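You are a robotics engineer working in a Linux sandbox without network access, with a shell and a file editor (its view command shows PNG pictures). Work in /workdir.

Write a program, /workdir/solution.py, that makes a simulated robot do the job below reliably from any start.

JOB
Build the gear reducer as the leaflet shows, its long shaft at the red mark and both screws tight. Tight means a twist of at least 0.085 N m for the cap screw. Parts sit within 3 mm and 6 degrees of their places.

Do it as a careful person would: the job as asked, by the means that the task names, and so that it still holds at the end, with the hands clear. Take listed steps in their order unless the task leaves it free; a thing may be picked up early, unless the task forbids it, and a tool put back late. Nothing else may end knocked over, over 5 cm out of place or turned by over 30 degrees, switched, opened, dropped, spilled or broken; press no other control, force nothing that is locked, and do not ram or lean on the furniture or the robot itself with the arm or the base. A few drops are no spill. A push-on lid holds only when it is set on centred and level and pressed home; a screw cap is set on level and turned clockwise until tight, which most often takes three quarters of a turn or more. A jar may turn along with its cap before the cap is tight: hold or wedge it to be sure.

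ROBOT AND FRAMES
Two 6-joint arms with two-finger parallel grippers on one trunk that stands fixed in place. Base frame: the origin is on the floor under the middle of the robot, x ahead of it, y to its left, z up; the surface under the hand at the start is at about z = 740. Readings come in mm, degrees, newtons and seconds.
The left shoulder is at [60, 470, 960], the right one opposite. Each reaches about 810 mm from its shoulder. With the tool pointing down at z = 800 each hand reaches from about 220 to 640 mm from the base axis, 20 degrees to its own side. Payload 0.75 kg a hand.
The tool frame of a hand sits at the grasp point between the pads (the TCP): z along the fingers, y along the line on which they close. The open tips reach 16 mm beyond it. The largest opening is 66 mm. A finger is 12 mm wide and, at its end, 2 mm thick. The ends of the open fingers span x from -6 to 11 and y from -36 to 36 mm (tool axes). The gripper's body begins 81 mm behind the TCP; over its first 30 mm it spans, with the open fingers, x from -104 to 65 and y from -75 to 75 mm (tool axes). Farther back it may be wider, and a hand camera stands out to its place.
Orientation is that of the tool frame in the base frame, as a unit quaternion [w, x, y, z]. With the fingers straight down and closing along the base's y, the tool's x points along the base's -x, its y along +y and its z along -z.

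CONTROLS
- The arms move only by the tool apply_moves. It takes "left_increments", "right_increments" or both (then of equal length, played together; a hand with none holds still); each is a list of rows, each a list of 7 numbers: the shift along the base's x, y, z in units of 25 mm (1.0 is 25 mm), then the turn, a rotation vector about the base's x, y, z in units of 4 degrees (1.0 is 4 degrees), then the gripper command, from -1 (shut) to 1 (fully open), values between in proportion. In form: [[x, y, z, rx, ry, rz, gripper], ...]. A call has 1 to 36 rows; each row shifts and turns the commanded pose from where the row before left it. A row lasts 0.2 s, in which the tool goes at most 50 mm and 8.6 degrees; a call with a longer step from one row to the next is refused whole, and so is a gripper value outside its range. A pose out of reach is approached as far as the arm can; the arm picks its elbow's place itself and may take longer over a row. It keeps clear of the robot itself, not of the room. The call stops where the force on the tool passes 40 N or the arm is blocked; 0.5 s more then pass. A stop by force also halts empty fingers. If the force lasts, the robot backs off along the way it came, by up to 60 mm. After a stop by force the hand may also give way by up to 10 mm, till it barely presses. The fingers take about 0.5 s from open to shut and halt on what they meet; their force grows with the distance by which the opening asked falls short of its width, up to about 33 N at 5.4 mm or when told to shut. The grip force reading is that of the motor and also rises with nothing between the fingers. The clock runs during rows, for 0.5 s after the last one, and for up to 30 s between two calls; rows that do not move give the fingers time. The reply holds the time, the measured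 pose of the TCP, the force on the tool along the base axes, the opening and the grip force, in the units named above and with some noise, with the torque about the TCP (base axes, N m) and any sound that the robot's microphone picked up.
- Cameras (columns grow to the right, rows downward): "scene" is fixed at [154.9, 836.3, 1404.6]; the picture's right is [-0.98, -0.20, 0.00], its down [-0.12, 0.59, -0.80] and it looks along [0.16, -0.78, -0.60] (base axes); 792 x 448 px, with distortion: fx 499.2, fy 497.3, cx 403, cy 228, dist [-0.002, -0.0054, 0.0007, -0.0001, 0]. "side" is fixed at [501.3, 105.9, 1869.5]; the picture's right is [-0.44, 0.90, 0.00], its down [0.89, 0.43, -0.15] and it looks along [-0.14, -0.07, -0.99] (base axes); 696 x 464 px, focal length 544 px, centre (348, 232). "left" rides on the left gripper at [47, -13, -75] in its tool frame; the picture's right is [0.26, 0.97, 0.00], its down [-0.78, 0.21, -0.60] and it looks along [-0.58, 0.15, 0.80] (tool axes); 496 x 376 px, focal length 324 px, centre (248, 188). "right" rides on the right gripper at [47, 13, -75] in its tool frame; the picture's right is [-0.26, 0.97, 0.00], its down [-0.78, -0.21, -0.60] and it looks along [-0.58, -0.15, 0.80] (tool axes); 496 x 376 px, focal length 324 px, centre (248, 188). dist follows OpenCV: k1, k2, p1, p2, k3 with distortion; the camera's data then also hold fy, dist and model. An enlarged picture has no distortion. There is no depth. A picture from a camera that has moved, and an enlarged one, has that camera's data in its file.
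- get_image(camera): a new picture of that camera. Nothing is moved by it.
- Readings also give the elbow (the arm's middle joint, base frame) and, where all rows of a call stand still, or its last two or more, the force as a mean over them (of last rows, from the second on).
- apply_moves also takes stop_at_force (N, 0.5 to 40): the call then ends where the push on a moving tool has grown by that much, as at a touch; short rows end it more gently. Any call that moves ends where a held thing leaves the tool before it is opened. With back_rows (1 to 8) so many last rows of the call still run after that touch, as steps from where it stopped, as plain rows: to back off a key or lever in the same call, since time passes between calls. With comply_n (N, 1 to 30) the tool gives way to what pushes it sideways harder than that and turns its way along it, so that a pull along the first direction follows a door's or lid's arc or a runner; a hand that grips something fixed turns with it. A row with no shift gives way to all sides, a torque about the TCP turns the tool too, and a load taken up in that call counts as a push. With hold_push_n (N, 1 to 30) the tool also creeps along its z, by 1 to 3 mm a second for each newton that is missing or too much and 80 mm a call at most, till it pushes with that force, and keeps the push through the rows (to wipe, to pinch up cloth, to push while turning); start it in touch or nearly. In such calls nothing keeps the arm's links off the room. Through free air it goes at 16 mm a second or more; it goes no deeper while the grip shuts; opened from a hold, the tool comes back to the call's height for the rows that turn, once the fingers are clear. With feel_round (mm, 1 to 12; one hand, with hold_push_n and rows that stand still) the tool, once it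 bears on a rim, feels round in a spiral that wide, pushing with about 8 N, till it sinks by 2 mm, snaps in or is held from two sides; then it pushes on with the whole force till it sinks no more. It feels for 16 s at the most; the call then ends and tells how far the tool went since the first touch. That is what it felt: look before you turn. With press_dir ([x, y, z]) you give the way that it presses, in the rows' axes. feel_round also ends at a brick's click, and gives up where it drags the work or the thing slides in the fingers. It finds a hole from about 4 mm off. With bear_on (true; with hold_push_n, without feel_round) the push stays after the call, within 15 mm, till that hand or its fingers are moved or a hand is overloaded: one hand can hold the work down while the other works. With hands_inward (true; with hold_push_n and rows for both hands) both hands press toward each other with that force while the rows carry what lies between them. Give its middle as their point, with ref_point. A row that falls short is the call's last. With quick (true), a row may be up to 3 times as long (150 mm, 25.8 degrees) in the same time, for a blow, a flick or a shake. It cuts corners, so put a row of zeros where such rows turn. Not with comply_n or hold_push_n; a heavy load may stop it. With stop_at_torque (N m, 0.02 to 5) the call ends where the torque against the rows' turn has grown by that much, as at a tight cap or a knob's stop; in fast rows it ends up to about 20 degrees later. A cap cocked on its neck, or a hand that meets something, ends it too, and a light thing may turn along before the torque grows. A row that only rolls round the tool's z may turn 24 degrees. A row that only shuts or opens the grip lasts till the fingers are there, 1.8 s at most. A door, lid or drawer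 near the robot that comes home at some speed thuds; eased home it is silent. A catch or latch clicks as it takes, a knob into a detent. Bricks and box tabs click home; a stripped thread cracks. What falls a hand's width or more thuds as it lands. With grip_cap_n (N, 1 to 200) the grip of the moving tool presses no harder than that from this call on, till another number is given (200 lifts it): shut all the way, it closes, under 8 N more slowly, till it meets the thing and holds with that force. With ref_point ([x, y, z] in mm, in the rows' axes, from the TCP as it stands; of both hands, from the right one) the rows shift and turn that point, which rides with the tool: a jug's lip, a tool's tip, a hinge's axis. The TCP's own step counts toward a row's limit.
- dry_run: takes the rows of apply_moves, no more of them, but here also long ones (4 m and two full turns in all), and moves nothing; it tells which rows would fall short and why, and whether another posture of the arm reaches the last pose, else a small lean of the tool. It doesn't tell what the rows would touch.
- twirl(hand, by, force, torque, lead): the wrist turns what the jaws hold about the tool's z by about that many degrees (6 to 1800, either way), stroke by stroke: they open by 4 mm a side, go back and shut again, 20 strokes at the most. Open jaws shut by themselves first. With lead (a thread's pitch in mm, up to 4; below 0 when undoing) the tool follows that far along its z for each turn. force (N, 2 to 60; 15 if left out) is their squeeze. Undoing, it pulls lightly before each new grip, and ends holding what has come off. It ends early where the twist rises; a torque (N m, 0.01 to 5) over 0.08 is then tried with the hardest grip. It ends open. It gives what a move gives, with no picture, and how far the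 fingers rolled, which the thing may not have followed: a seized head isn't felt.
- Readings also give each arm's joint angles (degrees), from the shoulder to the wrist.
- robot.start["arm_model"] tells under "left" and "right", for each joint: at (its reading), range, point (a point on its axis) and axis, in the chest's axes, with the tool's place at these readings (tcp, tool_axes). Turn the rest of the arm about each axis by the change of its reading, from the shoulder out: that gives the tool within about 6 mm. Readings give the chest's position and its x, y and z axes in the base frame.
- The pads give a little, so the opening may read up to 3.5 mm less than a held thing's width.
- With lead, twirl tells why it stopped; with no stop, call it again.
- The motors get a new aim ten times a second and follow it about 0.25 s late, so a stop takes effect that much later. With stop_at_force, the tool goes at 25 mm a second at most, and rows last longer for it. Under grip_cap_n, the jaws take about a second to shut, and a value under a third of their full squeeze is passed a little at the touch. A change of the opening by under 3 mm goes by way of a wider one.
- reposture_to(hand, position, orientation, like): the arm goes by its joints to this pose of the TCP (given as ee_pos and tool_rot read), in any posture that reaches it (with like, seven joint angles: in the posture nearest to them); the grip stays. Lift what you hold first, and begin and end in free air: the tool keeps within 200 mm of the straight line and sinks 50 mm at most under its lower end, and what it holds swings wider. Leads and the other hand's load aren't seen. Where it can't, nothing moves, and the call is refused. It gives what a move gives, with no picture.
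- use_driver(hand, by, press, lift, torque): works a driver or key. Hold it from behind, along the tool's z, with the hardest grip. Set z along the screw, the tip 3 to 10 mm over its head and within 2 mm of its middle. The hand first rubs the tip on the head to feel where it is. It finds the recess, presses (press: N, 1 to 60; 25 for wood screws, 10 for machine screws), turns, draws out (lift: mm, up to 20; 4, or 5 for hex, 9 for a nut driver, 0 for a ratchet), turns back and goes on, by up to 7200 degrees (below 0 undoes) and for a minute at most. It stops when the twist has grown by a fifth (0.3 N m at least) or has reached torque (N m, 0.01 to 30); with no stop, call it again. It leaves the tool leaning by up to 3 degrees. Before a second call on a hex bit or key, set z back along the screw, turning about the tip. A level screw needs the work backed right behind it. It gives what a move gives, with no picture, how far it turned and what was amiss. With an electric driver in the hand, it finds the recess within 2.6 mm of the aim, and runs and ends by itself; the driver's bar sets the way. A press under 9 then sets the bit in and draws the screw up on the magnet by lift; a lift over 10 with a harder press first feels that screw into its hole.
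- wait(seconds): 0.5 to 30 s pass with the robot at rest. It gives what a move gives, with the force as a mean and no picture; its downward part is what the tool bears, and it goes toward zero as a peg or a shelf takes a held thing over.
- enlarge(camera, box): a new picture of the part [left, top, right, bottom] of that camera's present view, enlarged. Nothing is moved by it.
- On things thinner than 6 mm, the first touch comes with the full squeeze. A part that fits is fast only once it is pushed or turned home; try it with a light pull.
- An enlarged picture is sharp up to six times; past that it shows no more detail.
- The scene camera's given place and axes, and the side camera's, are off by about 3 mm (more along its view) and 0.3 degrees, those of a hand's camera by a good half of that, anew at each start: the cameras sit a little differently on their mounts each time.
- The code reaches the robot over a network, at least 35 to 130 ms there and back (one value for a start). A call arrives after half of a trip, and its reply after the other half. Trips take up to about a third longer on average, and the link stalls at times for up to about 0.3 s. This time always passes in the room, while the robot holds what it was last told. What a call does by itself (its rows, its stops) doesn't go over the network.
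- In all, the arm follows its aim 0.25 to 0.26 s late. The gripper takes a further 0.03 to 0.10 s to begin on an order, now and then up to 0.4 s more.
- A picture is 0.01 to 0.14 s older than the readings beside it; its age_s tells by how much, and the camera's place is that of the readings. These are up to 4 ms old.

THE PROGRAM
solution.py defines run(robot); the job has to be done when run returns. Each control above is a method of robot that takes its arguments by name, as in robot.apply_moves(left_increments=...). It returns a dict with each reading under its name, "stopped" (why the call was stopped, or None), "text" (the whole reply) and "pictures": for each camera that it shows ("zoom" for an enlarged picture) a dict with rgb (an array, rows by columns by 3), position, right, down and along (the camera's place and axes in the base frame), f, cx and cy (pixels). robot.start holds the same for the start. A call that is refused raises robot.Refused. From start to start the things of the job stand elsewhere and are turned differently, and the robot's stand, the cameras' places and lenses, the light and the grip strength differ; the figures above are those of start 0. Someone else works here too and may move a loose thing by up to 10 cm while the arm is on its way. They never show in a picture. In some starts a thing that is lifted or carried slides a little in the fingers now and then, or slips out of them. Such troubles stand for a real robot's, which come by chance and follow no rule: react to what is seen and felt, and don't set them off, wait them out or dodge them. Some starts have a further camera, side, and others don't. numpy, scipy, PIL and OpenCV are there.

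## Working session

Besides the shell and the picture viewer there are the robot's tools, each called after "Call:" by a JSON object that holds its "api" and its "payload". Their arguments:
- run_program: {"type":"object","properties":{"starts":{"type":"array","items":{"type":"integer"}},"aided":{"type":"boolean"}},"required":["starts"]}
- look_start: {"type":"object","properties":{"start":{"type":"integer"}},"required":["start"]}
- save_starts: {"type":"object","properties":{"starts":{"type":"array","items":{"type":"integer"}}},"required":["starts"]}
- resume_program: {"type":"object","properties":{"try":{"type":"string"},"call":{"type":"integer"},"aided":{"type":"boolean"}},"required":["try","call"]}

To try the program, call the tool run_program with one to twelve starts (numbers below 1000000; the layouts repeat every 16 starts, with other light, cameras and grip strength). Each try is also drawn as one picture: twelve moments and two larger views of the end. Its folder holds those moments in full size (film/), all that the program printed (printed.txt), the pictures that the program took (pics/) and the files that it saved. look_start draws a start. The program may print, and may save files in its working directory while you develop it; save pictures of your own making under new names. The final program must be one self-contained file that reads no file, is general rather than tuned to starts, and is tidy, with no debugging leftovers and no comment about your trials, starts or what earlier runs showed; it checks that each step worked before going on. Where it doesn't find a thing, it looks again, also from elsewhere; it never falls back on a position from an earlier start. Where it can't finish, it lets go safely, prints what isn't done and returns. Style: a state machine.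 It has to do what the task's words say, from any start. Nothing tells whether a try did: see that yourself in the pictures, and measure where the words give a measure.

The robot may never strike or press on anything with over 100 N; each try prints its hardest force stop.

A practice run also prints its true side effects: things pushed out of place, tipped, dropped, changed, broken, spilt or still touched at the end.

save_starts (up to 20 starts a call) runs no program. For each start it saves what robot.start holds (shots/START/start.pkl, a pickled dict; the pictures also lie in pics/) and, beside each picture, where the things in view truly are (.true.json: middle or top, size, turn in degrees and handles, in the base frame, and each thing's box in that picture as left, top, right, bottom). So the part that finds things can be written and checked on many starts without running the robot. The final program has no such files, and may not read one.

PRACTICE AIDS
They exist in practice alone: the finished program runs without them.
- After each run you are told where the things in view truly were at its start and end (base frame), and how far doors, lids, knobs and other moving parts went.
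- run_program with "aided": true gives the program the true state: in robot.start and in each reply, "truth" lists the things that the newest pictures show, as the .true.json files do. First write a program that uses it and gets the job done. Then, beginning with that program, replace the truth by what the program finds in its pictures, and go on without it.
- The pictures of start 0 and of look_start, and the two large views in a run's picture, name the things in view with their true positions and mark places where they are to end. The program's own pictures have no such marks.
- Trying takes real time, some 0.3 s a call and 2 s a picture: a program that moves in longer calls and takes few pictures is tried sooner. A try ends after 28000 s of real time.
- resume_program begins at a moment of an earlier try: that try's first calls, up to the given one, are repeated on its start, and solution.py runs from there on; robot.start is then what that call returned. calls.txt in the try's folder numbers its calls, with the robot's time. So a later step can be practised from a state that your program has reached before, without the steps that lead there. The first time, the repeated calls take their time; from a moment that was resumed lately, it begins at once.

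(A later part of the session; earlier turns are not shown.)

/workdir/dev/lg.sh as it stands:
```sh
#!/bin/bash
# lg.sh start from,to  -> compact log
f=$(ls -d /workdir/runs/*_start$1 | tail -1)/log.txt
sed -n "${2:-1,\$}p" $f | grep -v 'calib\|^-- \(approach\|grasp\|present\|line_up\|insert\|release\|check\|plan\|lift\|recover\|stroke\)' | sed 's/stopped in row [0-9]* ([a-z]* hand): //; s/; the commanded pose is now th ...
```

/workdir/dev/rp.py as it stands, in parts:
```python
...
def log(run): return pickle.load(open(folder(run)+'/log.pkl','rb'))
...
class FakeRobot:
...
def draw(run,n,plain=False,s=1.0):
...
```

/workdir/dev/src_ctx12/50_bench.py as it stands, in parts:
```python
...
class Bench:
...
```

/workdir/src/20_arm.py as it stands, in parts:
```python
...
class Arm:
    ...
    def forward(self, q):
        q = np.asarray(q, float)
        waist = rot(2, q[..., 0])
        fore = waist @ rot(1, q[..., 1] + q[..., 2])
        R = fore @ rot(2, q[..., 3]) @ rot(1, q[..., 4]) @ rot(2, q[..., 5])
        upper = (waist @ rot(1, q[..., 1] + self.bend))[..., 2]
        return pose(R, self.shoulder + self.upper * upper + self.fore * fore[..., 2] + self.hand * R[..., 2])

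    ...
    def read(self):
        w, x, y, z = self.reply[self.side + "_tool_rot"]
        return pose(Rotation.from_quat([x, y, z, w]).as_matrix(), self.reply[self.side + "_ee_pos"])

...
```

Call:
{"api": "run_program", "payload": {"starts": [192,193,195,196,197,199,203,206,207,208,210,217], "aided": true}}

```text
start 192: the program ran to its end; ended at 1485 s after 879 calls; force stops 0; side effects: none; picture: runs/025_start192/film.png
truly, at the start (base frame, mm): reducer base middle [397.0, 48.0, 786.0], turned -92.0 degrees; flanged housing middle [269.0, 377.0, 751.0], turned 168.0 degrees; ball bearing middle [337.0, 408.0, 746.0], turned -133.0 degrees; long shaft middle [476.0, 334.0, 795.0], turned -95.0 degrees; flanged housing middle [241.0, 300.0, 750.0], turned 171.0 degrees; ball bearing middle [492.0, 135.0, 746.0], turned -131.0 degrees; short shaft middle [470.0, 275.0, 786.0], turned -95.0 degrees; flanged housing middle [331.0, 264.0, 751.0], turned 75.0 degrees; ball bearing middle [486.0, 191.0, 746.0], turned 55.0 degrees; stepped shaft middle [481.0, 394.0, 786.0], turned -95.0 degrees; small gear middle [280.0, -126.0, 751.0], turned -110.0 degrees; large gear middle [266.0, -237.0, 751.0], turned 5.0 degrees; small gear middle [424.0, -251.0, 751.0], turned -36.0 degrees; large gear middle [327.0, -361.0, 751.0], turned 73.0 degrees; bridge bar middle [280.0, 50.0, 757.0], turned -97.0 degrees; hand wheel middle [535.0, -365.0, 751.0], turned 106.0 degrees
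truly, at the end (base frame, mm): reducer base middle [397.0, 47.0, 786.0], turned -92.0 degrees; flanged housing middle [395.0, -12.0, 765.0], turned -2.0 degrees; ball bearing middle [398.0, 48.0, 774.0], turned -166.0 degrees; long shaft middle [400.0, 108.0, 813.0], turned -130.0 degrees; flanged housing middle [398.0, 48.0, 764.0], turned 178.0 degrees; ball bearing middle [396.0, -12.0, 774.0], turned -154.0 degrees; short shaft middle [398.0, 48.0, 804.0], turned -140.0 degrees; flanged housing middle [400.0, 108.0, 765.0], turned -3.0 degrees; ball bearing middle [400.0, 108.0, 774.0], turned 35.0 degrees; small gear middle [400.0, 108.0, 794.0], turned -70.0 degrees; large gear middle [398.0, 48.0, 794.0], turned 99.0 degrees; small gear middle [398.0, 49.0, 816.0], turned 39.0 degrees; large gear middle [396.0, -12.0, 816.0], turned 90.0 degrees; bridge bar middle [398.0, 48.0, 837.0], turned -92.0 degrees; hand wheel middle [400.0, 108.0, 859.0], turned 110.0 degrees; cap screw middle [402.0, 165.0, 827.0], turned -74.0 degrees
The reducer is built and both screws are tight.

start 193: the program ran to its end; ended at 1712 s after 1114 calls; force stops 0; side effects: none; picture: runs/025_start193/film.png
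truly, at the start (base frame, mm): reducer base middle [565.0, 29.0, 786.0], turned 90.0 degrees; flanged housing middle [442.0, 368.0, 751.0], turned -48.0 degrees; ball bearing middle [367.0, 218.0, 746.0], turned -102.0 degrees; long shaft middle [620.0, 324.0, 795.0], turned -96.0 degrees; flanged housing middle [347.0, 442.0, 750.0], turned 46.0 degrees; ball bearing middle [549.0, 500.0, 746.0], turned -101.0 degrees; short shaft middle [613.0, 264.0, 786.0], turned -96.0 degrees; flanged housing middle [478.0, 226.0, 751.0], turned -88.0 degrees; ball bearing middle [588.0, 399.0, 754.0], turned 70.0 degrees; stepped shaft middle [626.0, 383.0, 786.0], turned -96.0 degrees; small gear middle [514.0, -163.0, 751.0], turned -58.0 degrees; large gear middle [363.0, -219.0, 751.0], turned 3.0 degrees; small gear middle [473.0, -261.0, 751.0], turned 31.0 degrees; large gear middle [433.0, -389.0, 751.0], turned -115.0 degrees; bridge bar middle [393.0, -26.0, 757.0], turned -93.0 degrees; hand wheel middle [650.0, -474.0, 751.0], turned 131.0 degrees
truly, at the end (base frame, mm): reducer base middle [565.0, 29.0, 786.0], turned 91.0 degrees; flanged housing middle [566.0, -30.0, 765.0], turned 1.0 degrees; ball bearing middle [565.0, 30.0, 774.0], turned -51.0 degrees; long shaft middle [566.0, -30.0, 813.0], turned -177.0 degrees; flanged housing middle [565.0, 30.0, 764.0], turned 1.0 degrees; ball bearing middle [566.0, -30.0, 774.0], turned 151.0 degrees; short shaft middle [565.0, 30.0, 804.0], turned -125.0 degrees; flanged housing middle [564.0, 90.0, 765.0], turned 1.0 degrees; ball bearing middle [564.0, 90.0, 774.0], turned 64.0 degrees; stepped shaft middle [564.0, 90.0, 804.0], turned -132.0 degrees; small gear middle [566.0, -30.0, 794.0], turned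 -113.0 degrees; large gear middle [564.0, 90.0, 816.0], turned 44.0 degrees; small gear middle [565.0, 30.0, 816.0], turned 51.0 degrees; large gear middle [565.0, 30.0, 794.0], turned -1.0 degrees; bridge bar middle [565.0, 30.0, 837.0], turned -89.0 degrees; hand wheel middle [566.0, -30.0, 859.0], turned -176.0 degrees
The reducer is built and both screws are tight.

start 195: the program ran to its end; ended at 1665 s after 1059 calls; force stops 0; side effects: none; picture: runs/025_start195/film.png
truly, at the start (base frame, mm): reducer base middle [522.0, -6.0, 786.0], turned -104.0 degrees; flanged housing middle [333.0, 271.0, 751.0], turned 170.0 degrees; ball bearing middle [392.0, 208.0, 746.0], turned -99.0 degrees; long shaft middle [548.0, 247.0, 795.0], turned -90.0 degrees; flanged housing middle [494.0, 412.0, 750.0], turned 77.0 degrees; ball bearing middle [297.0, 383.0, 746.0], turned -24.0 degrees; short shaft middle [547.0, 187.0, 786.0], turned -90.0 degrees; flanged housing middle [355.0, 129.0, 751.0], turned -80.0 degrees; ball bearing middle [416.0, 285.0, 746.0], turned 105.0 degrees; stepped shaft middle [548.0, 307.0, 786.0], turned -90.0 degrees; small gear middle [435.0, -223.0, 751.0], turned -123.0 degrees; large gear middle [313.0, -284.0, 751.0], turned 8.0 degrees; small gear middle [439.0, -327.0, 751.0], turned -150.0 degrees; large gear middle [343.0, -436.0, 751.0], turned 82.0 degrees; bridge bar middle [345.0, -87.0, 757.0], turned -86.0 degrees; hand wheel middle [508.0, -438.0, 751.0], turned 77.0 degrees
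truly, at the end (base frame, mm): reducer base middle [521.0, -6.0, 786.0], turned -104.0 degrees; flanged housing middle [508.0, -64.0, 765.0], turned 166.0 degrees; ball bearing middle [536.0, 52.0, 774.0], turned -129.0 degrees; long shaft middle [536.0, 52.0, 813.0], turned -117.0 degrees; flanged housing middle [521.0, -5.0, 764.0], turned -14.0 degrees; ball bearing middle [508.0, -64.0, 774.0], turned -50.0 degrees; short shaft middle [522.0, -5.0, 804.0], turned -70.0 degrees; flanged housing middle [536.0, 52.0, 765.0], turned -13.0 degrees; ball bearing middle [522.0, -5.0, 774.0], turned 133.0 degrees; stepped shaft middle [508.0, -64.0, 804.0], turned -175.0 degrees; small gear middle [536.0, 52.0, 794.0], turned -61.0 degrees; large gear middle [522.0, -5.0, 794.0], turned -12.0 degrees; small gear middle [522.0, -5.0, 816.0], turned -72.0 degrees; large gear middle [508.0, -64.0, 816.0], turned 65.0 degrees; bridge bar middle [522.0, -6.0, 837.0], turned -103.0 degrees; hand wheel middle [536.0, 52.0, 859.0], turned -177.0 degrees
The reducer is built and both screws are tight.

start 196: the program ran to its end; ended at 2016 s after 1334 calls; force stops 0; side effects: gt rest tipped; gt rest on the floor; picture: runs/025_start196/film.png
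truly, at the start (base frame, mm): reducer base middle [556.0, 66.0, 786.0], turned -70.0 degrees; flanged housing middle [368.0, 412.0, 751.0], turned 166.0 degrees; ball bearing middle [436.0, 90.0, 746.0], turned 0.0 degrees; long shaft middle [575.0, 350.0, 795.0], turned -90.0 degrees; flanged housing middle [667.0, 464.0, 750.0], turned 14.0 degrees; ball bearing middle [706.0, 220.0, 746.0], turned 84.0 degrees; short shaft middle [575.0, 290.0, 786.0], turned -90.0 degrees; flanged housing middle [413.0, 271.0, 751.0], turned -12.0 degrees; ball bearing middle [413.0, 350.0, 746.0], turned 165.0 degrees; stepped shaft middle [575.0, 410.0, 786.0], turned -90.0 degrees; small gear middle [506.0, -167.0, 751.0], turned -41.0 degrees; large gear middle [391.0, -185.0, 751.0], turned -77.0 degrees; small gear middle [455.0, -291.0, 751.0], turned -77.0 degrees; large gear middle [429.0, -394.0, 751.0], turned -54.0 degrees; bridge bar middle [375.0, 56.0, 757.0], turned -96.0 degrees; hand wheel middle [552.0, -328.0, 751.0], turned -153.0 degrees
truly, at the end (base frame, mm): reducer base middle [552.0, 63.0, 786.0], turned -72.0 degrees; flanged housing middle [570.0, 6.0, 765.0], turned -162.0 degrees; ball bearing middle [533.0, 120.0, 774.0], turned 4.0 degrees; long shaft middle [533.0, 120.0, 813.0], turned -108.0 degrees; flanged housing middle [552.0, 63.0, 764.0], turned 18.0 degrees; ball bearing middle [570.0, 7.0, 774.0], turned 61.0 degrees; short shaft middle [551.0, 63.0, 804.0], turned -157.0 degrees; flanged housing middle [533.0, 120.0, 765.0], turned 19.0 degrees; ball bearing middle [551.0, 63.0, 774.0], turned -156.0 degrees; stepped shaft middle [570.0, 6.0, 804.0], turned -78.0 degrees; small gear middle [551.0, 63.0, 816.0], turned -34.0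 degrees; large gear middle [551.0, 63.0, 794.0], turned -41.0 degrees; small gear middle [533.0, 120.0, 794.0], turned -52.0 degrees; large gear middle [570.0, 6.0, 816.0], turned 39.0 degrees; bridge bar middle [551.0, 63.0, 837.0], turned -72.0 degrees; hand wheel middle [533.0, 120.0, 859.0], turned -47.0 degrees
The reducer is built and both screws are tight.

start 197: the program ran to its end; ended at 2344 s after 1458 calls; force stops 1, the hardest at 40 N; side effects: none; picture: runs/025_start197/film.png
truly, at the start (base frame, mm): reducer base middle [530.0, 35.0, 786.0], turned -75.0 degrees; flanged housing middle [357.0, 308.0, 751.0], turned 108.0 degrees; ball bearing middle [321.0, 77.0, 746.0], turned -121.0 degrees; long shaft middle [571.0, 291.0, 795.0], turned -87.0 degrees; flanged housing middle [457.0, 483.0, 750.0], turned -110.0 degrees; ball bearing middle [375.0, 429.0, 746.0], turned -164.0 degrees; short shaft middle [574.0, 231.0, 786.0], turned -87.0 degrees; flanged housing middle [383.0, 189.0, 751.0], turned -173.0 degrees; ball bearing middle [632.0, 317.0, 746.0], turned 17.0 degrees; stepped shaft middle [568.0, 351.0, 786.0], turned -87.0 degrees; small gear middle [505.0, -204.0, 751.0], turned -80.0 degrees; large gear middle [373.0, -221.0, 751.0], turned -50.0 degrees; small gear middle [504.0, -305.0, 751.0], turned -43.0 degrees; large gear middle [495.0, -507.0, 751.0], turned -58.0 degrees; bridge bar middle [397.0, 1.0, 757.0], turned -87.0 degrees; hand wheel middle [340.0, -327.0, 751.0], turned -91.0 degrees
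truly, at the end (base frame, mm): reducer base middle [530.0, 34.0, 786.0], turned -76.0 degrees; flanged housing middle [545.0, -24.0, 765.0], turned 14.0 degrees; ball bearing middle [517.0, 91.0, 774.0], turned -107.0 degrees; long shaft middle [517.0, 92.0, 813.0], turned -78.0 degrees; flanged housing middle [531.0, 34.0, 764.0], turned -166.0 degrees; ball bearing middle [530.0, 34.0, 774.0], turned 93.0 degrees; short shaft middle [530.0, 34.0, 804.0], turned -173.0 degrees; flanged housing middle [517.0, 92.0, 765.0], turned -166.0 degrees; ball bearing middle [545.0, -24.0, 774.0], turned -99.0 degrees; stepped shaft middle [545.0, -24.0, 804.0], turned -64.0 degrees; small gear middle [530.0, 34.0, 816.0], turned -57.0 degrees; large gear middle [545.0, -24.0, 816.0], turned -62.0 degrees; small gear middle [517.0, 91.0, 794.0], turned 45.0 degrees; large gear middle [530.0, 34.0, 794.0], turned 10.0 degrees; bridge bar middle [531.0, 34.0, 837.0], turned -76.0 degrees; hand wheel middle [516.0, 92.0, 859.0], turned -81.0 degrees
Not done: tightening the screw +118 mm along the base and 0 more

start 199: the program ran to its end; ended at 2146 s after 1306 calls; force stops 0; side effects: none; picture: runs/025_start199/film.png
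truly, at the start (base frame, mm): reducer base middle [507.0, -132.0, 786.0], turned 90.0 degrees; flanged housing middle [267.0, 112.0, 751.0], turned 13.0 degrees; ball bearing middle [520.0, 127.0, 746.0], turned -33.0 degrees; long shaft middle [435.0, 177.0, 795.0], turned -84.0 degrees; flanged housing middle [420.0, 364.0, 750.0], turned -14.0 degrees; ball bearing middle [580.0, 65.0, 746.0], turned 87.0 degrees; short shaft middle [441.0, 117.0, 786.0], turned -84.0 degrees; flanged housing middle [239.0, 33.0, 751.0], turned -161.0 degrees; ball bearing middle [422.0, -9.0, 746.0], turned 74.0 degrees; stepped shaft middle [428.0, 236.0, 786.0], turned -84.0 degrees; small gear middle [441.0, -321.0, 751.0], turned -81.0 degrees; large gear middle [263.0, -368.0, 751.0], turned -144.0 degrees; small gear middle [370.0, -407.0, 751.0], turned -61.0 degrees; large gear middle [292.0, -540.0, 751.0], turned -99.0 degrees; bridge bar middle [327.0, -132.0, 757.0], turned -84.0 degrees; hand wheel middle [560.0, -388.0, 751.0], turned -27.0 degrees
truly, at the end (base frame, mm): reducer base middle [503.0, -131.0, 786.0], turned 92.0 degrees; flanged housing middle [501.0, -71.0, 765.0], turned 2.0 degrees; ball bearing middle [503.0, -130.0, 774.0], turned -109.0 degrees; long shaft middle [505.0, -190.0, 813.0], turned -168.0 degrees; flanged housing middle [503.0, -131.0, 764.0], turned 2.0 degrees; ball bearing middle [501.0, -70.0, 774.0], turned -80.0 degrees; short shaft middle [503.0, -130.0, 804.0], turned -86.0 degrees; flanged housing middle [506.0, -191.0, 765.0], turned -178.0 degrees; ball bearing middle [505.0, -191.0, 774.0], turned 47.0 degrees; stepped shaft middle [501.0, -70.0, 804.0], turned -98.0 degrees; small gear middle [503.0, -130.0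, 816.0], turned -30.0 degrees; large gear middle [501.0, -70.0, 816.0], turned 78.0 degrees; small gear middle [505.0, -190.0, 794.0], turned -104.0 degrees; large gear middle [503.0, -130.0, 794.0], turned -23.0 degrees; bridge bar middle [503.0, -130.0, 837.0], turned -88.0 degrees; hand wheel middle [505.0, -191.0, 859.0], turned -50.0 degrees
Not done: tightening the screw +118 mm along the base and 0 more

start 203: the program ran to its end; ended at 1590 s after 939 calls; force stops 0; side effects: none; picture: runs/025_start203/film.png
truly, at the start (base frame, mm): reducer base middle [416.0, -136.0, 786.0], turned -90.0 degrees; flanged housing middle [499.0, 330.0, 751.0], turned -18.0 degrees; ball bearing middle [523.0, 49.0, 746.0], turned 12.0 degrees; long shaft middle [412.0, 139.0, 795.0], turned -110.0 degrees; flanged housing middle [245.0, 182.0, 750.0], turned -24.0 degrees; ball bearing middle [529.0, -15.0, 746.0], turned -60.0 degrees; short shaft middle [391.0, 83.0, 786.0], turned -110.0 degrees; flanged housing middle [588.0, 190.0, 751.0], turned 47.0 degrees; ball bearing middle [221.0, 44.0, 746.0], turned 177.0 degrees; stepped shaft middle [433.0, 195.0, 786.0], turned -110.0 degrees; small gear middle [482.0, -339.0, 751.0], turned -46.0 degrees; large gear middle [261.0, -369.0, 751.0], turned -178.0 degrees; small gear middle [410.0, -435.0, 751.0], turned 24.0 degrees; large gear middle [316.0, -517.0, 751.0], turned 76.0 degrees; bridge bar middle [272.0, -148.0, 757.0], turned -103.0 degrees; hand wheel middle [469.0, -600.0, 751.0], turned -124.0 degrees
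truly, at the end (base frame, mm): reducer base middle [415.0, -135.0, 786.0], turned -90.0 degrees; flanged housing middle [415.0, -76.0, 765.0], turned -180.0 degrees; ball bearing middle [416.0, -196.0, 774.0], turned -55.0 degrees; long shaft middle [416.0, -75.0, 813.0], turned -81.0 degrees; flanged housing middle [415.0, -135.0, 764.0], turned 0.0 degrees; short shaft middle [416.0, -135.0, 804.0], turned -86.0 degrees; flanged housing middle [415.0, -196.0, 765.0], turned -180.0 degrees; ball bearing middle [416.0, -75.0, 774.0], turned 54.0 degrees; stepped shaft middle [416.0, -196.0, 804.0], turned -166.0 degrees; small gear middle [416.0, -75.0, 794.0], turned -24.0 degrees; large gear middle [416.0, -196.0, 816.0], turned -166.0 degrees; small gear middle [416.0, -135.0, 816.0], turned 32.0 degrees; large gear middle [416.0, -135.0, 794.0], turned 152.0 degrees; bridge bar middle [416.0, -135.0, 837.0], turned -90.0 degrees; hand wheel middle [416.0, -75.0, 859.0], turned -20.0 degrees; cap screw middle [415.0, -17.0, 827.0], turned -14.0 degrees
The reducer is built and both screws are tight.

start 206: the program ran to its end; ended at 1776 s after 1038 calls; force stops 0; side effects: none; picture: runs/025_start206/film.png
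truly, at the start (base frame, mm): reducer base middle [528.0, 3.0, 786.0], turned 88.0 degrees; flanged housing middle [365.0, 289.0, 751.0], turned -173.0 degrees; ball bearing middle [400.0, 173.0, 746.0], turned 73.0 degrees; long shaft middle [532.0, 248.0, 795.0], turned -89.0 degrees; flanged housing middle [331.0, 188.0, 750.0], turned -64.0 degrees; ball bearing middle [459.0, 287.0, 754.0], turned -101.0 degrees; short shaft middle [534.0, 188.0, 786.0], turned -89.0 degrees; flanged housing middle [547.0, 427.0, 751.0], turned -79.0 degrees; ball bearing middle [339.0, 368.0, 746.0], turned 76.0 degrees; stepped shaft middle [531.0, 308.0, 786.0], turned -89.0 degrees; small gear middle [490.0, -324.0, 751.0], turned 179.0 degrees; large gear middle [360.0, -246.0, 751.0], turned -79.0 degrees; small gear middle [486.0, -416.0, 751.0], turned 8.0 degrees; large gear middle [308.0, -459.0, 751.0], turned -107.0 degrees; bridge bar middle [382.0, -36.0, 757.0], turned -64.0 degrees; hand wheel middle [512.0, -484.0, 751.0], turned 26.0 degrees
truly, at the end (base frame, mm): reducer base middle [526.0, 4.0, 786.0], turned 89.0 degrees; flanged housing middle [524.0, -56.0, 765.0], turned 179.0 degrees; ball bearing middle [524.0, -56.0, 774.0], turned 97.0 degrees; long shaft middle [525.0, -56.0, 813.0], turned 129.0 degrees; flanged housing middle [526.0, 4.0, 764.0], turned -1.0 degrees; ball bearing middle [526.0, 4.0, 774.0], turned -62.0 degrees; short shaft middle [526.0, 4.0, 804.0], turned -42.0 degrees; flanged housing middle [526.0, 64.0, 765.0], turned 179.0 degrees; ball bearing middle [526.0, 64.0, 774.0], turned -4.0 degrees; stepped shaft middle [526.0, 64.0, 804.0], turned -115.0 degrees; small gear middle [525.0, -56.0, 794.0], turned -168.0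 degrees; large gear middle [526.0, 4.0, 794.0], turned 22.0 degrees; small gear middle [526.0, 4.0, 816.0], turned 135.0 degrees; large gear middle [526.0, 64.0, 816.0], turned 1.0 degrees; bridge bar middle [526.0, 4.0, 837.0], turned -91.0 degrees; hand wheel middle [525.0, -56.0, 859.0], turned 63.0 degrees
The reducer is built and both screws are tight.

start 207: the program ran to its end; ended at 1805 s after 1131 calls; force stops 0; side effects: none; picture: runs/025_start207/film.png
truly, at the start (base frame, mm): reducer base middle [527.0, -44.0, 786.0], turned -86.0 degrees; flanged housing middle [377.0, 298.0, 751.0], turned 25.0 degrees; ball bearing middle [613.0, 161.0, 746.0], turned 29.0 degrees; long shaft middle [529.0, 261.0, 795.0], turned -91.0 degrees; flanged housing middle [625.0, 373.0, 750.0], turned 10.0 degrees; ball bearing middle [290.0, 146.0, 746.0], turned 160.0 degrees; short shaft middle [528.0, 201.0, 786.0], turned -91.0 degrees; flanged housing middle [388.0, 158.0, 751.0], turned 176.0 degrees; ball bearing middle [307.0, 370.0, 746.0], turned 61.0 degrees; stepped shaft middle [531.0, 321.0, 786.0], turned -91.0 degrees; small gear middle [512.0, -232.0, 751.0], turned -165.0 degrees; large gear middle [345.0, -280.0, 751.0], turned -72.0 degrees; small gear middle [509.0, -307.0, 751.0], turned -53.0 degrees; large gear middle [350.0, -476.0, 751.0], turned 42.0 degrees; bridge bar middle [332.0, -56.0, 757.0], turned -90.0 degrees; hand wheel middle [561.0, -405.0, 751.0], turned 72.0 degrees
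truly, at the end (base frame, mm): reducer base middle [528.0, -44.0, 786.0], turned -85.0 degrees; flanged housing middle [532.0, -104.0, 765.0], turned 5.0 degrees; ball bearing middle [529.0, -43.0, 774.0], turned 9.0 degrees; long shaft middle [523.0, 16.0, 813.0], turned 7.0 degrees; flanged housing middle [528.0, -43.0, 764.0], turned 4.0 degrees; ball bearing middle [522.0, 15.0, 774.0], turned 146.0 degrees; short shaft middle [529.0, -44.0, 805.0], turned 141.0 degrees; flanged housing middle [523.0, 16.0, 765.0], turned -175.0 degrees; ball bearing middle [532.0, -104.0, 774.0], turned -11.0 degrees; stepped shaft middle [532.0, -104.0, 804.0], turned -151.0 degrees; small gear middle [523.0, 16.0, 794.0], turned 4.0 degrees; large gear middle [529.0, -44.0, 794.0], turned -42.0 degrees; small gear middle [529.0, -44.0, 816.0], turned -35.0 degrees; large gear middle [532.0, -104.0, 816.0], turned 153.0 degrees; bridge bar middle [528.0, -44.0, 837.0], turned -86.0 degrees; hand wheel middle [524.0, 16.0, 859.0], turned -173.0 degrees
The reducer is built and both screws are tight.

start 208: the program ran to its end; ended at 453 s after 292 calls; force stops 0; side effects: none; picture: runs/025_start208/film.png
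truly, at the start (base frame, mm): reducer base middle [397.0, 48.0, 786.0], turned -92.0 degrees; flanged housing middle [269.0, 377.0, 751.0], turned 168.0 degrees; ball bearing middle [337.0, 408.0, 746.0], turned -133.0 degrees; long shaft middle [476.0, 334.0, 795.0], turned -95.0 degrees; flanged housing middle [241.0, 300.0, 750.0], turned 171.0 degrees; ball bearing middle [492.0, 135.0, 746.0], turned -131.0 degrees; short shaft middle [470.0, 275.0, 786.0], turned -95.0 degrees; flanged housing middle [331.0, 263.0, 751.0], turned 75.0 degrees; ball bearing middle [486.0, 191.0, 746.0], turned 55.0 degrees; stepped shaft middle [481.0, 394.0, 786.0], turned -95.0 degrees; small gear middle [280.0, -126.0, 751.0], turned -110.0 degrees; large gear middle [266.0, -237.0, 751.0], turned 5.0 degrees; small gear middle [424.0, -252.0, 751.0], turned -36.0 degrees; large gear middle [327.0, -361.0, 751.0], turned 73.0 degrees; bridge bar middle [280.0, 49.0, 757.0], turned -97.0 degrees; hand wheel middle [535.0, -365.0, 751.0], turned 106.0 degrees
truly, at the end (base frame, mm): reducer base middle [397.0, 47.0, 786.0], turned -92.0 degrees; flanged housing middle [400.0, 108.0, 765.0], turned 178.0 degrees; ball bearing middle [400.0, 107.0, 774.0], turned -175.0 degrees; long shaft middle [400.0, 108.0, 813.0], turned -139.0 degrees; flanged housing middle [241.0, 300.0, 750.0], turned 171.0 degrees; ball bearing middle [492.0, 135.0, 746.0], turned -131.0 degrees; short shaft middle [470.0, 274.0, 786.0], turned -95.0 degrees; flanged housing middle [343.0, 225.0, 751.0], turned 75.0 degrees; ball bearing middle [469.0, 157.0, 746.0], turned 57.0 degrees; stepped shaft middle [480.0, 394.0, 786.0], turned -95.0 degrees; small gear middle [303.0, -93.0, 751.0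], turned -110.0 degrees; large gear middle [266.0, -237.0, 751.0], turned 5.0 degrees; small gear middle [400.0, 108.0, 794.0], turned 37.0 degrees; large gear middle [327.0, -361.0, 751.0], turned 73.0 degrees; bridge bar middle [280.0, 49.0, 757.0], turned -97.0 degrees; hand wheel middle [535.0, -365.0, 751.0], turned 106.0 degrees
The reducer is built and both screws are tight.

start 210: the program ran to its end; ended at 602 s after 389 calls; force stops 0; side effects: none; picture: runs/025_start210/film.png
truly, at the start (base frame, mm): reducer base middle [443.0, 34.0, 786.0], turned -95.0 degrees; flanged housing middle [369.0, 520.0, 751.0], turned -1.0 degrees; ball bearing middle [352.0, 424.0, 746.0], turned 176.0 degrees; long shaft middle [488.0, 293.0, 795.0], turned -87.0 degrees; flanged housing middle [281.0, 414.0, 750.0], turned -116.0 degrees; ball bearing middle [641.0, 300.0, 746.0], turned -18.0 degrees; short shaft middle [492.0, 233.0, 786.0], turned -87.0 degrees; flanged housing middle [329.0, 294.0, 751.0], turned 179.0 degrees; ball bearing middle [546.0, 125.0, 746.0], turned 62.0 degrees; stepped shaft middle [485.0, 353.0, 786.0], turned -87.0 degrees; small gear middle [407.0, -207.0, 751.0], turned 103.0 degrees; large gear middle [304.0, -212.0, 751.0], turned -80.0 degrees; small gear middle [420.0, -287.0, 751.0], turned -126.0 degrees; large gear middle [327.0, -475.0, 751.0], turned -87.0 degrees; bridge bar middle [318.0, 112.0, 757.0], turned -96.0 degrees; hand wheel middle [258.0, -357.0, 751.0], turned -121.0 degrees
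truly, at the end (base frame, mm): reducer base middle [443.0, 34.0, 786.0], turned -95.0 degrees; flanged housing middle [369.0, 520.0, 751.0], turned -1.0 degrees; ball bearing middle [448.0, 93.0, 774.0], turned 131.0 degrees; long shaft middle [448.0, 93.0, 813.0], turned -152.0 degrees; flanged housing middle [281.0, 414.0, 750.0], turned -116.0 degrees; ball bearing middle [641.0, 300.0, 746.0], turned -18.0 degrees; short shaft middle [491.0, 234.0, 786.0], turned -87.0 degrees; flanged housing middle [448.0, 94.0, 765.0], turned 175.0 degrees; ball bearing middle [546.0, 125.0, 746.0], turned 62.0 degrees; stepped shaft middle [484.0, 354.0, 786.0], turned -87.0 degrees; small gear middle [407.0, -207.0, 751.0], turned 103.0 degrees; large gear middle [304.0, -212.0, 751.0], turned -80.0 degrees; small gear middle [420.0, -287.0, 751.0], turned -126.0 degrees; large gear middle [327.0, -475.0, 751.0], turned -87.0 degrees; bridge bar middle [443.0, 34.0, 837.0], turned -96.0 degrees; hand wheel middle [448.0, 93.0, 859.0], turned -92.0 degrees
Giving up: the screw can't be reached
Not done: seating a screw, +118 mm along the base and 0 more

start 217: the program ran to its end; ended at 1538 s after 1167 calls; force stops 0; side effects: none; picture: runs/025_start217/film.png
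truly, at the start (base frame, mm): reducer base middle [459.0, -141.0, 786.0], turned 59.0 degrees; flanged housing middle [303.0, 105.0, 751.0], turned -139.0 degrees; ball bearing middle [272.0, 307.0, 746.0], turned 7.0 degrees; long shaft middle [498.0, 131.0, 795.0], turned -83.0 degrees; flanged housing middle [259.0, 198.0, 750.0], turned 1.0 degrees; ball bearing middle [570.0, 146.0, 746.0], turned -159.0 degrees; short shaft middle [506.0, 71.0, 786.0], turned -83.0 degrees; flanged housing middle [268.0, 11.0, 751.0], turned -15.0 degrees; ball bearing middle [410.0, 299.0, 746.0], turned -70.0 degrees; stepped shaft middle [490.0, 190.0, 786.0], turned -83.0 degrees; small gear middle [406.0, -365.0, 751.0], turned -57.0 degrees; large gear middle [277.0, -370.0, 751.0], turned -66.0 degrees; small gear middle [368.0, -468.0, 751.0], turned -102.0 degrees; large gear middle [261.0, -565.0, 751.0], turned -58.0 degrees; bridge bar middle [258.0, -169.0, 757.0], turned -95.0 degrees; hand wheel middle [445.0, -510.0, 751.0], turned -162.0 degrees
truly, at the end (base frame, mm): reducer base middle [459.0, -141.0, 786.0], turned 59.0 degrees; flanged housing middle [303.0, 105.0, 751.0], turned -139.0 degrees; ball bearing middle [274.0, 306.0, 753.0], turned -36.0 degrees; long shaft middle [497.0, 131.0, 795.0], turned -82.0 degrees; flanged housing middle [458.0, -141.0, 764.0], turned -31.0 degrees; ball bearing middle [490.0, -89.0, 774.0], turned 118.0 degrees; short shaft middle [530.0, -7.0, 755.0], turned 122.0 degrees; flanged housing middle [490.0, -89.0, 765.0], turned -31.0 degrees; ball bearing middle [458.0, -141.0, 774.0], turned -69.0 degrees; stepped shaft middle [484.0, 152.0, 802.0], turned -89.0 degrees; small gear middle [406.0, -365.0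, 751.0], turned -57.0 degrees; large gear middle [302.0, -338.0, 751.0], turned -66.0 degrees; small gear middle [368.0, -468.0, 751.0], turned -102.0 degrees; large gear middle [390.0, -149.0, 764.0], turned -50.0 degrees; bridge bar middle [258.0, -169.0, 757.0], turned -95.0 degrees; hand wheel middle [445.0, -510.0, 751.0], turned -162.0 degrees
Giving up: the short shaft can't be reached
Giving up: not found: stepped shaft
Not done: seating a short shaft, +0 mm along the base and 1 more
```

```bash
cd /workdir; python3 dev/st.py 025
```

```text
192 t=1478  blho:c1(-0) grho:c1(0) blho:c1(0) be:d1(4) be:d4(5) be:d1(5) losh:d1(2) shsh:d1(4) stsh:d1(1) smge:d3s1(2) lage:d12(8) smge:d2(1) lage:d3(-0) brba:d3(1)~ sc:d2(1) <has swivelled > sc:d8(1)
   T@1047.........!
   T@1212........!!~ <isnt where it > hawh:d2s2(2)
193 t=1705  blho:c1(0)~ grho:c1(-0) blho:c1(-1) be:d3(4) be:d1(0) be:d1(6)~ losh:d2(2) shsh:d1(1) stsh:d1(-2) smge:d3(2) lage:d4(0)~ smge:d2(2)~ lage:d4(1) brba:d14(7) sc:d3(7)~ sc:d5(6)
   T@1162...................!!...
   T@1421..................! <met something >
   T@1637! hawh:d2s2(2)
195 t=1658  blho:c1(-0)~ grho:c1(0)~ blho:c1(-0) <isnt where it > be:d4(4) be:d5(4)~ be:d1(4) losh:d1(3) <has moved>++++ shsh:d2(3)~ stsh:d1(3)~ smge:d3(-1) <cant be seated>~ lage:d3(0) smge:d2(2) lage:d3(2) brba:d2(1)~ sc:d3(5) sc:d2(1)
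   T@1186.................!..
   T@1419.......!!~ hawh:d2s3(1)
196 t=2010  blho:c1(-0) <isnt where it > grho:c1(1) blho:c1(1) be:d1(5) be:d1(2) be:d1(4) losh:d1(-0) shsh:d1(-0) stsh:d1(0)~ smge:d3(1)~ lage:d3(2)~ smge:d6(-0) lage:d4(-1) <slipped from t> brba:d3(0)~ sc:d3(5) <met something > <cant be seated>~ <has swivelled > <cant be seated>~ <isnt where it >~ sc:d19(1)
   T@1294.........!!
   T@1463....................................!!.!!!!!.!~ <has swivelled > hawh:d3s4(2)
197 t=2338  blho:c1(0)~ grho:c1(1) blho:c1(0) be:d1(4) be:d1(3)~ be:d1(3) losh:d1(1) shsh:d1(1) stsh:d1(2) <isnt where it >~ smge:d5s3(1) lage:d4(-0)~ smge:d2(1) lage:d3(-1) brba:d13(32) <hangs 32 mm ab> brba:d12(32) <hangs 32 mm ab> brba:d15(14) <hangs 14 mm ab> brba:d12(32) <hangs 32 mm ab> <cant be seated>~ brba:d5(2)~ sc:d2(2) sc:d3(0)
   T@1558........!!
   T@1710.. <the screws hea>
   T@1751...................!........!! <met something >
   T@2083..! <met something >
   T@2120.!!..!!~ <has swivelled > hawh:d3s5(2)
199 t=2140  blho:c1(0)~ <isnt where it > grho:c1(0) blho:c1(-0) be:d3(4)~ be:d2(1)~ be:d5(8) <hangs 8 mm abo> be:d12(9) <hangs 9 mm abo> be:d1(7)~ losh:d1(2)~ shsh:d1(-1)~ stsh:d1(2) smge:d3s1(1) lage:d3(2) smge:d2(0) lage:d5s4(1) brba:d4(0) sc:d14(19) <hangs 19 mm ab> sc:d6(2) sc:d4(2)
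   T@1450........!!
   T@1598....................!! <the screws hea>
   T@1840..!!! <the screws hea>
   T@1904..!!...!!..!!!!. hawh:d1s2(0)
203 t=1584 ~ blho:c1(0)~ grho:c1(0)~ blho:c1(-0) be:d4(6) be:d2(1)~ be:d1(4) losh:d2(1) shsh:d2(2)~ stsh:d1(4) smge:d3(1) lage:d12(10) smge:d2(0) lage:d3(0) brba:d3(2) sc:d7(2) sc:d2(3)
   T@1235.......!!!
   T@1386........!! hawh:d1s1(2)
206 t=1769 ~ blho:c1(-0) grho:c1(0) blho:c1(-0)~ be:d2(7) <doesnt sit in > be:d6(2) be:d1(3) be:d4(3)~ losh:d1(3) shsh:d2(-0) stsh:d1(1) <met something > smge:d3(2) lage:d3s1(1) smge:d2(-1)~ <slipped from t> lage:d8s1(2) brba:d3(0) sc:d10(3)~ sc:d3(2)
   T@1359 <the screws hea>
   T@1383..!......!!
   T@1542.......!! hawh:d5s6(1)
207 t=1798 ~ blho:c1(-0)~ grho:c1(0)~ blho:c1(-0) be:d1(6) be:d2(1)~ be:d1(5) losh:d2(2)~ shsh:d5(2)~ stsh:d5(2) smge:d3s1(0) lage:d8s1(3) smge:d2(-0) lage:d3(-0) brba:d5(1)~ <has swivelled > sc:d11(12) sc:d2(7)
   T@1336................!!
   T@1536.......!!~ <has moved> hawh:d4s5(1)
208 t=444  <slipped from t> blho:c1(1) <slipped from t> be:d12(4) losh:d2(3) <slipped from t> smge:d3(0)
210 t=595  blho:c1(1) be:d1(3) losh:d1(2) <slipped from t> brba:d3(-0) <slipped from t>~ sc:d2(4) <cant be reache>++++++ <slipped from t> <isnt where it >~ hawh:d1s2(1)
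217 t=1532  <slipped from t>~ grho:c1(0)~ <has swivelled > be:d3(2) <slipped from t> <cant be reache>+++++ <slipped from t> lage:d2(-1) blho:c1(2) <doesnt sit in > blho:c4(0) <slipped from t>~ be:d2(8) <doesnt sit in > be:d1(4) <slipped from t> <not found: ste>+++++
```

View /workdir/runs/025_start196/film.png

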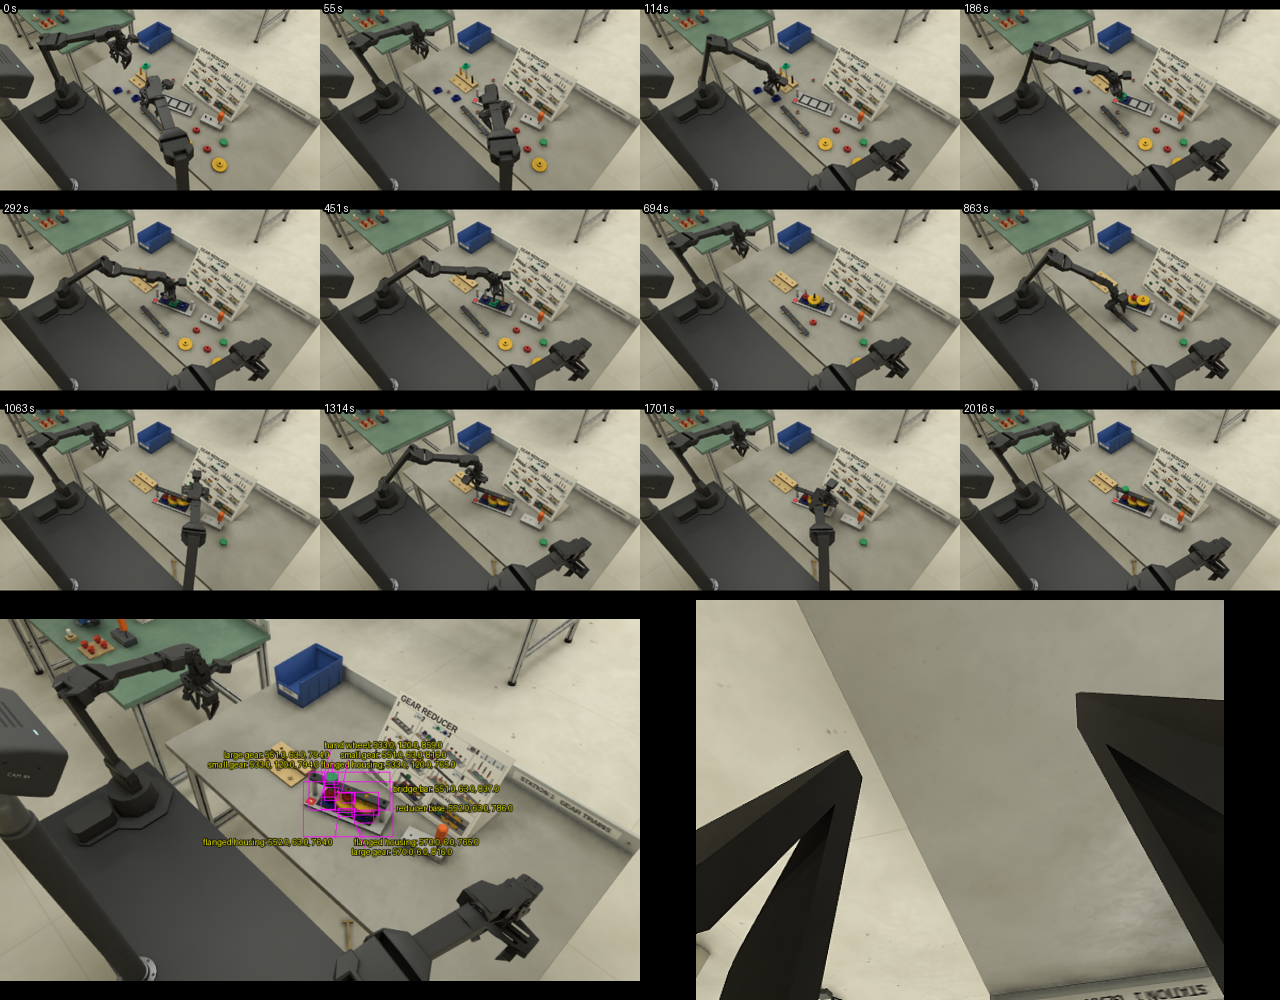

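```bash
cd /workdir; f=runs/025_start196/log.txt; k=$(grep -n "===== leg bridge" $f | head -1 | cut -d: -f1); dev/lg.sh 196 $k,$((k+125)) 150 | grep -v "^base\|^touch" | head -80; grep -n -i "thud\|sound" $f | head
```

```text
===== leg bridge bar left 2.66 pitch 20 180 [377 62.7 750.8] False
inspect bridge bar 0.82 108 [0 0 -0.2 0.9 1 0.6] 84.54 p559 [([375, 56, 757], -96, 0)]
grasp [0 -0.1 0 0.4 -0.2 -0.6] 27.9
TEXT 564 heard: thud, thud | the held thing left the tool
!!!! Slip('the bridge bar slipped from the fingers')
-- take_stock l bridge bar t 856.4 call 566
identify bridge bar 0.76 0.76 0.76 0.76 [425.6 52.4 740.2] -89.91 1.75 p570
stock []
===== leg bridge bar left 7.1 pitch 30 0 [425.9 52.1 738.8] False
inspect bridge bar 0.68 103 [0 0.1 -0.2 -1.4 -0.2 1 ] -90.08 p572 [([424, 45, 745], -91, 0)]
grasp [-0.2 -0.3 0 -0.6 1.3 -1.1] 27.7
held 0.86 106 [-0.2 -0.7 0 1 0.2 0.4] 27.7 p582
part long shaft 0 0 [-59.9 -0.3 122 ] 63.45 was [-59.9 -0.3] 93.45 p584
part short shaft 0.56 32 [0.3 1 105.5] 139.89 was [-0.7 -0.8] 126.85 p585
part stepped shaft 0.75 15 [61.3 1 105.1] -157.54 was [60.5 0.1] -145.72 p586
held 0.84 108 [-0.1 0 0 -0.1 0 0 ] 27.7 p588
dip 0 30 [0 0] [0 -0.3 0 0.6 0.2 32.9] [0 0 0.1 0.1 -0.3 25.6] [-0.5 0.4 -0.1]
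dip 0 20 [0 0] [0 0 0.1 0.1 -0.3 25.6] [0 0.1 0 -0.2 -0.5 16 ] [1.2 -0.5 -0.4]
dip 0 13 [0 0] [0 0.1 0 -0.2 -0.5 16 ] [0 0.1 0 0.1 0.4 8.7] [1.5 -0.6 0.3]
down [0.1 0.1 0.2 0.3 0.1 0.5] [0.6 0.5 0.4]
held 0.88 106 [0.3 0 0 -0.1 0 -0.1] 27.7 p596
inserted [0.2 -0.1 0.2 0.4 0.2 0.5]
seated 0 0 | 0.88 110 [-0.5 -0.1 -0.1 -0.8 -0.6 0.1] | 0.87 109 [-0.9 -0.1 -0.1 -0.9 -0.7 0.3] p600 [([555, 65, 837], -69, 0)]
===== leg screw right 9.31 pitch 25 80 [610.6 -147 742.8] [400 50]
inspect screw 0.8 40 [-0.1 0 0 -4.5 -3 -0.1] -76.88 p603 []
grasp [0.2 0.3 0.2 0.9 -0.1 0.2] 8.8
-- set_down r screw t 915 call 609
held 0.87 48 [1.1 0.1 0 -0.2 -0.9 0.3] 8.8 p612
held 0.85 46 [0.1 -0.1 0 -0.1 -0.1 0.1] 8.8 p615
stood [0.3 -0.1 -0.2 0.3 1.2 -0.1]
inspect screw 0.91 64 [-0.3 0.1 0 -0.7 -0.6 -0.2] -20.2 p627 []
===== leg screw left 0.19 pitch 5 330 [400 50.8 738.8] False
inspect screw 0.74 50 [0 -0.1 0 1.6 1.8 -0.2] -20.2 p630 []
grasp [0.1 0.1 0.1 -0.9 -0.6 -0.4] 8.3
held 0.63 22 [-0.3 -1.1 0 -0.9 0.3 3.2] 8.2 p637
part bridge bar 0.92 49 [0.2 -1.2 102.6] 1.29 was [-0.8 -0.5] 0.14 p639
held 0.7 26 [0.1 -1 0 -0.8 -0.1 0.7] 8.1 p641
part bridge bar 0.87 45 [0.3 -1.8 102.3] 1.29 was [0.2 -1.2] 1.29 p643
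dip 0 29.5 [0 0] [0 -0.3 0.1 1.2 0.2 31.6] [-0.1 -0.1 0.2 1.2 0.3 25.2] [-2.7 2.6 5.1]
held 0.64 16 [0.5 1.9 0 2.8 -0.7 0.6] 8 p649
dip 0 19.5 [0 0] [-0.1 -0.1 -0.1 -0.6 -2.4 25.8] [-0.7 -1.2 -0.3 3.1 -4 25.5] [-0.2 -0.7 12.9]
held 0.57 16 [-0.7 2.2 0 -2.1 0.6 -1.5] 8 p653
dip 1 19.5 [-0.5 2 ] [0.1 0.5 -0.1 -2.7 0.6 21.9] [-0.1 0.1 -0.3 -1.8 0.2 13.9] [-1 -0.5 1.2]
held 0.39 9 [-0.4 -0.1 0 -0.1 0.3 -0.1] 8 p656
down [0 0.4 -0.2 -2.3 0.6 5.4] [-1.7 0.6 5.1]
down [0 0 -0.3 -1.7 0.5 5 ] [-5.2 1.7 15.9]
held 0.47 7 [2.5 1.9 0 0 -0.4 -1.7] 8 p659
held 0.4 6 [3.3 1 0 0.1 -0.4 -1.8] 8 p660
inserted [0 0 -0.3 -1.7 0.5 5 ]
seated 0.68 19 | 0.7 32 [-0.1 0.3 0 0.7 -0.4 -2.2] | 0.74 34 [-2 0.9 0 0.9 -1.8 -3.3] p664 []
===== leg screw right 6.84 pitch 35 70 [618.3 -180.2 742.8] False
inspect screw 0.69 36 [0 0 0 -5.6 -1.7 0.5] -76.88 p667 []
grasp [0 0.1 -0.3 0 -0.4 0.6] 8.8
held 0.72 42 [2 -2 0 -1.4 -2.8 1.6] 8.8 p674
part bridge bar 1 60 [0.1 -0.3 101.7] -0.21 was [0.3 -1.8] 1.29 p676
held 0.75 44 [0.2 -0.1 0 -0.2 -0.3 0.2] 8.8 p678
part bridge bar 0.95 20 [-0.3 1.6 102.1] -0.02 was [0.1 -0.3] -0.21 p680
dip 0 29.5 [0 0] [-0.1 0.3 -0.1 -1.4 -1 29.4] [0.3 -1.1 0.3 2.9 0.8 31.2] [-4.2 -3 4.2]
held 0.73 43 [0.2 0.1 0 -0.1 -0.2 0.2] 8.8 p687
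dip 1 29.5 [-0.4 1.2] [-0.1 0 0.1 0.1 1.3 31.5] [0 -0.3 0.1 0.2 0.5 30.3] [-0.2 0.7 -0.8]
held 0.78 45 [-1.6 1 0 0.2 0.5 -0.4] 8.7 p691
dip 2 29.5 [-1.5 0.2] [-0.2 0.2 0.1 -3.3 -2.1 32.7] [0.5 -1.3 0 2 1.2 31.7] [1.8 1.5 1.5]
held 0.76 44 [-0.2 0.1 0 0 0 0 ] 8.7 p695
dip 3 29.5 [1 0.2] [0.3 -0.6 0.1 3 0.4 36.9] [0.4 -0.7 0.3 3.1 1.1 30.7] [1.3 0.7 1.9]
held 0.78 45 [0.6 -0.3 0 -0.1 -0.1 0.1] 8.7 p699
dip 4 29.5 [0.6 0 ] [0.3 -0.5 0.5 1.6 0.5 35.5] [0.5 -1 0 4 0.7 30.6] [0.8 1.1 3.9]
held 0.8 47 [1.7 -0.9 0 -0.2 -0.3 0.3] 8.7 p703
dip 5 29.5 [-2.2 0.6] [0.1 0.1 0.2 -1 1 33.9] [0.3 -0.4 0 -0.2 0.9 31.1] [-2 -1.2 -1.7]
held 0.76 45 [1.2 -0.5 0 -0.1 -0.2 0.4] 8.7 p707
dip 6 29.5 [-0.3 -1.3] [-0.4 0.2 -0.1 -0.5 -4.9 26 ] [0.5 -0.9 0.3 2.7 -0.7 31.5] [-1.3 -1.2 2.4]
held 0.77 44 [0.1 0 0 0.8 1.5 -0.8] 8.8 p711
dip 7 29.5 [-0.5 -0.7] [0.4 -0.5 0.3 2.6 -0.9 30.8] [1 -1.8 0.3 5.4 1 46.3] [0.6 0.1 4.5]
!!!! Setback('the right hand met something on its way')
-- set_aside r screw t 1075.3 call 717
!!!! "the screw can't be seated with this grip"
-- set_down r screw t 1075.3 call 717
440:      TEXT 564 heard: thud, thud | stopped in row 10 (left hand): the held thing left the tool; the commanded pose is now the measured one
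```

```bash
cd /workdir; grep -n "" runs/025_start196/calls.txt | sed -n 556,568p | cut -c1-150; OMP_NUM_THREADS=1 python3 - <<'E'
exec(open('/workdir/dev/rp.py').read())
ims=[draw('025:196',n,True,1.0) for n in (559,569,570,572)]
for f in ('06_694s','07_863s'):
    im=cv2.imread(f'/workdir/runs/025_start196/film/{f}.png')[:,:,::-1];print(im.shape);h,w=im.shape[:2]
    ims.append(cv2.resize(im[int(.3*h):,int(.35*w):int(.35*w+.7*h*496/376)],(496,376),interpolation=cv2.INTER_CUBIC))
cv2.imwrite('/tmp/a.png',np.vstack([np.hstack(ims[:3]),np.hstack(ims[3:])])[:,:,::-1])
M=log('025:196')['moves'];b=Bench(FakeRobot(196))
k=[i for i,m in enumerate(M) if m[6]=='bridge bar'][0]
for m in M[k-2:k+4]:
    a=b.arms[m[0]=='right'];print(m[6],m[5],a.forward(m[1])[:3,3],a.forward(m[2][-1])[:3,3],a.forward(m[4])[:3,3],m[7])
E
```

```text
556:556 836.4 s apply_moves
557:557 840.7 s apply_moves
558:558 840.8 s enlarge
559:559 842.4 s apply_moves
560:560 843.7 s apply_moves
561:561 844.9 s apply_moves
562:562 847.5 s apply_moves
563:563 849.1 s apply_moves
564:564 851.9 s apply_moves
565:565 853.0 s apply_moves
566:566 856.4 s apply_moves
567:567 858.8 s apply_moves
568:568 858.9 s get_image
(400, 640, 3)
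(400, 640, 3)
None 20.0 [373.77  53.13 801.57] [372.99  54.12 783.34] [373.47  54.33 783.37] [ 0.7 -0.6  0.8]
None 10 [373.47  54.33 783.37] [373.02  54.19 768.79] [372.87  54.83 769.17] [ 0.6 -1.1  0.8]
bridge bar 4 [372.97  54.93 768.97] [372.95  54.87 781.01] [371.97  56.13 776.37] [ 1.5 -1.6 -4.6]
bridge bar 10 [371.97  56.13 776.37] [371.93  56.05 794.43] [372.67  56.03 793.07] [ 0.7 -0.3 -5.1]
None 6 [454.97  32.23 920.18] [454.89  32.19 960.22] [455.27  30.23 970.88] [ 1.1 -1.3 -2.3]
None 35.0 [455.27  30.23 970.88] [378.82  97.19 999.68] [ 378.18   93.93 1005.5 ] [-3.5  4.9 -2.1]
```

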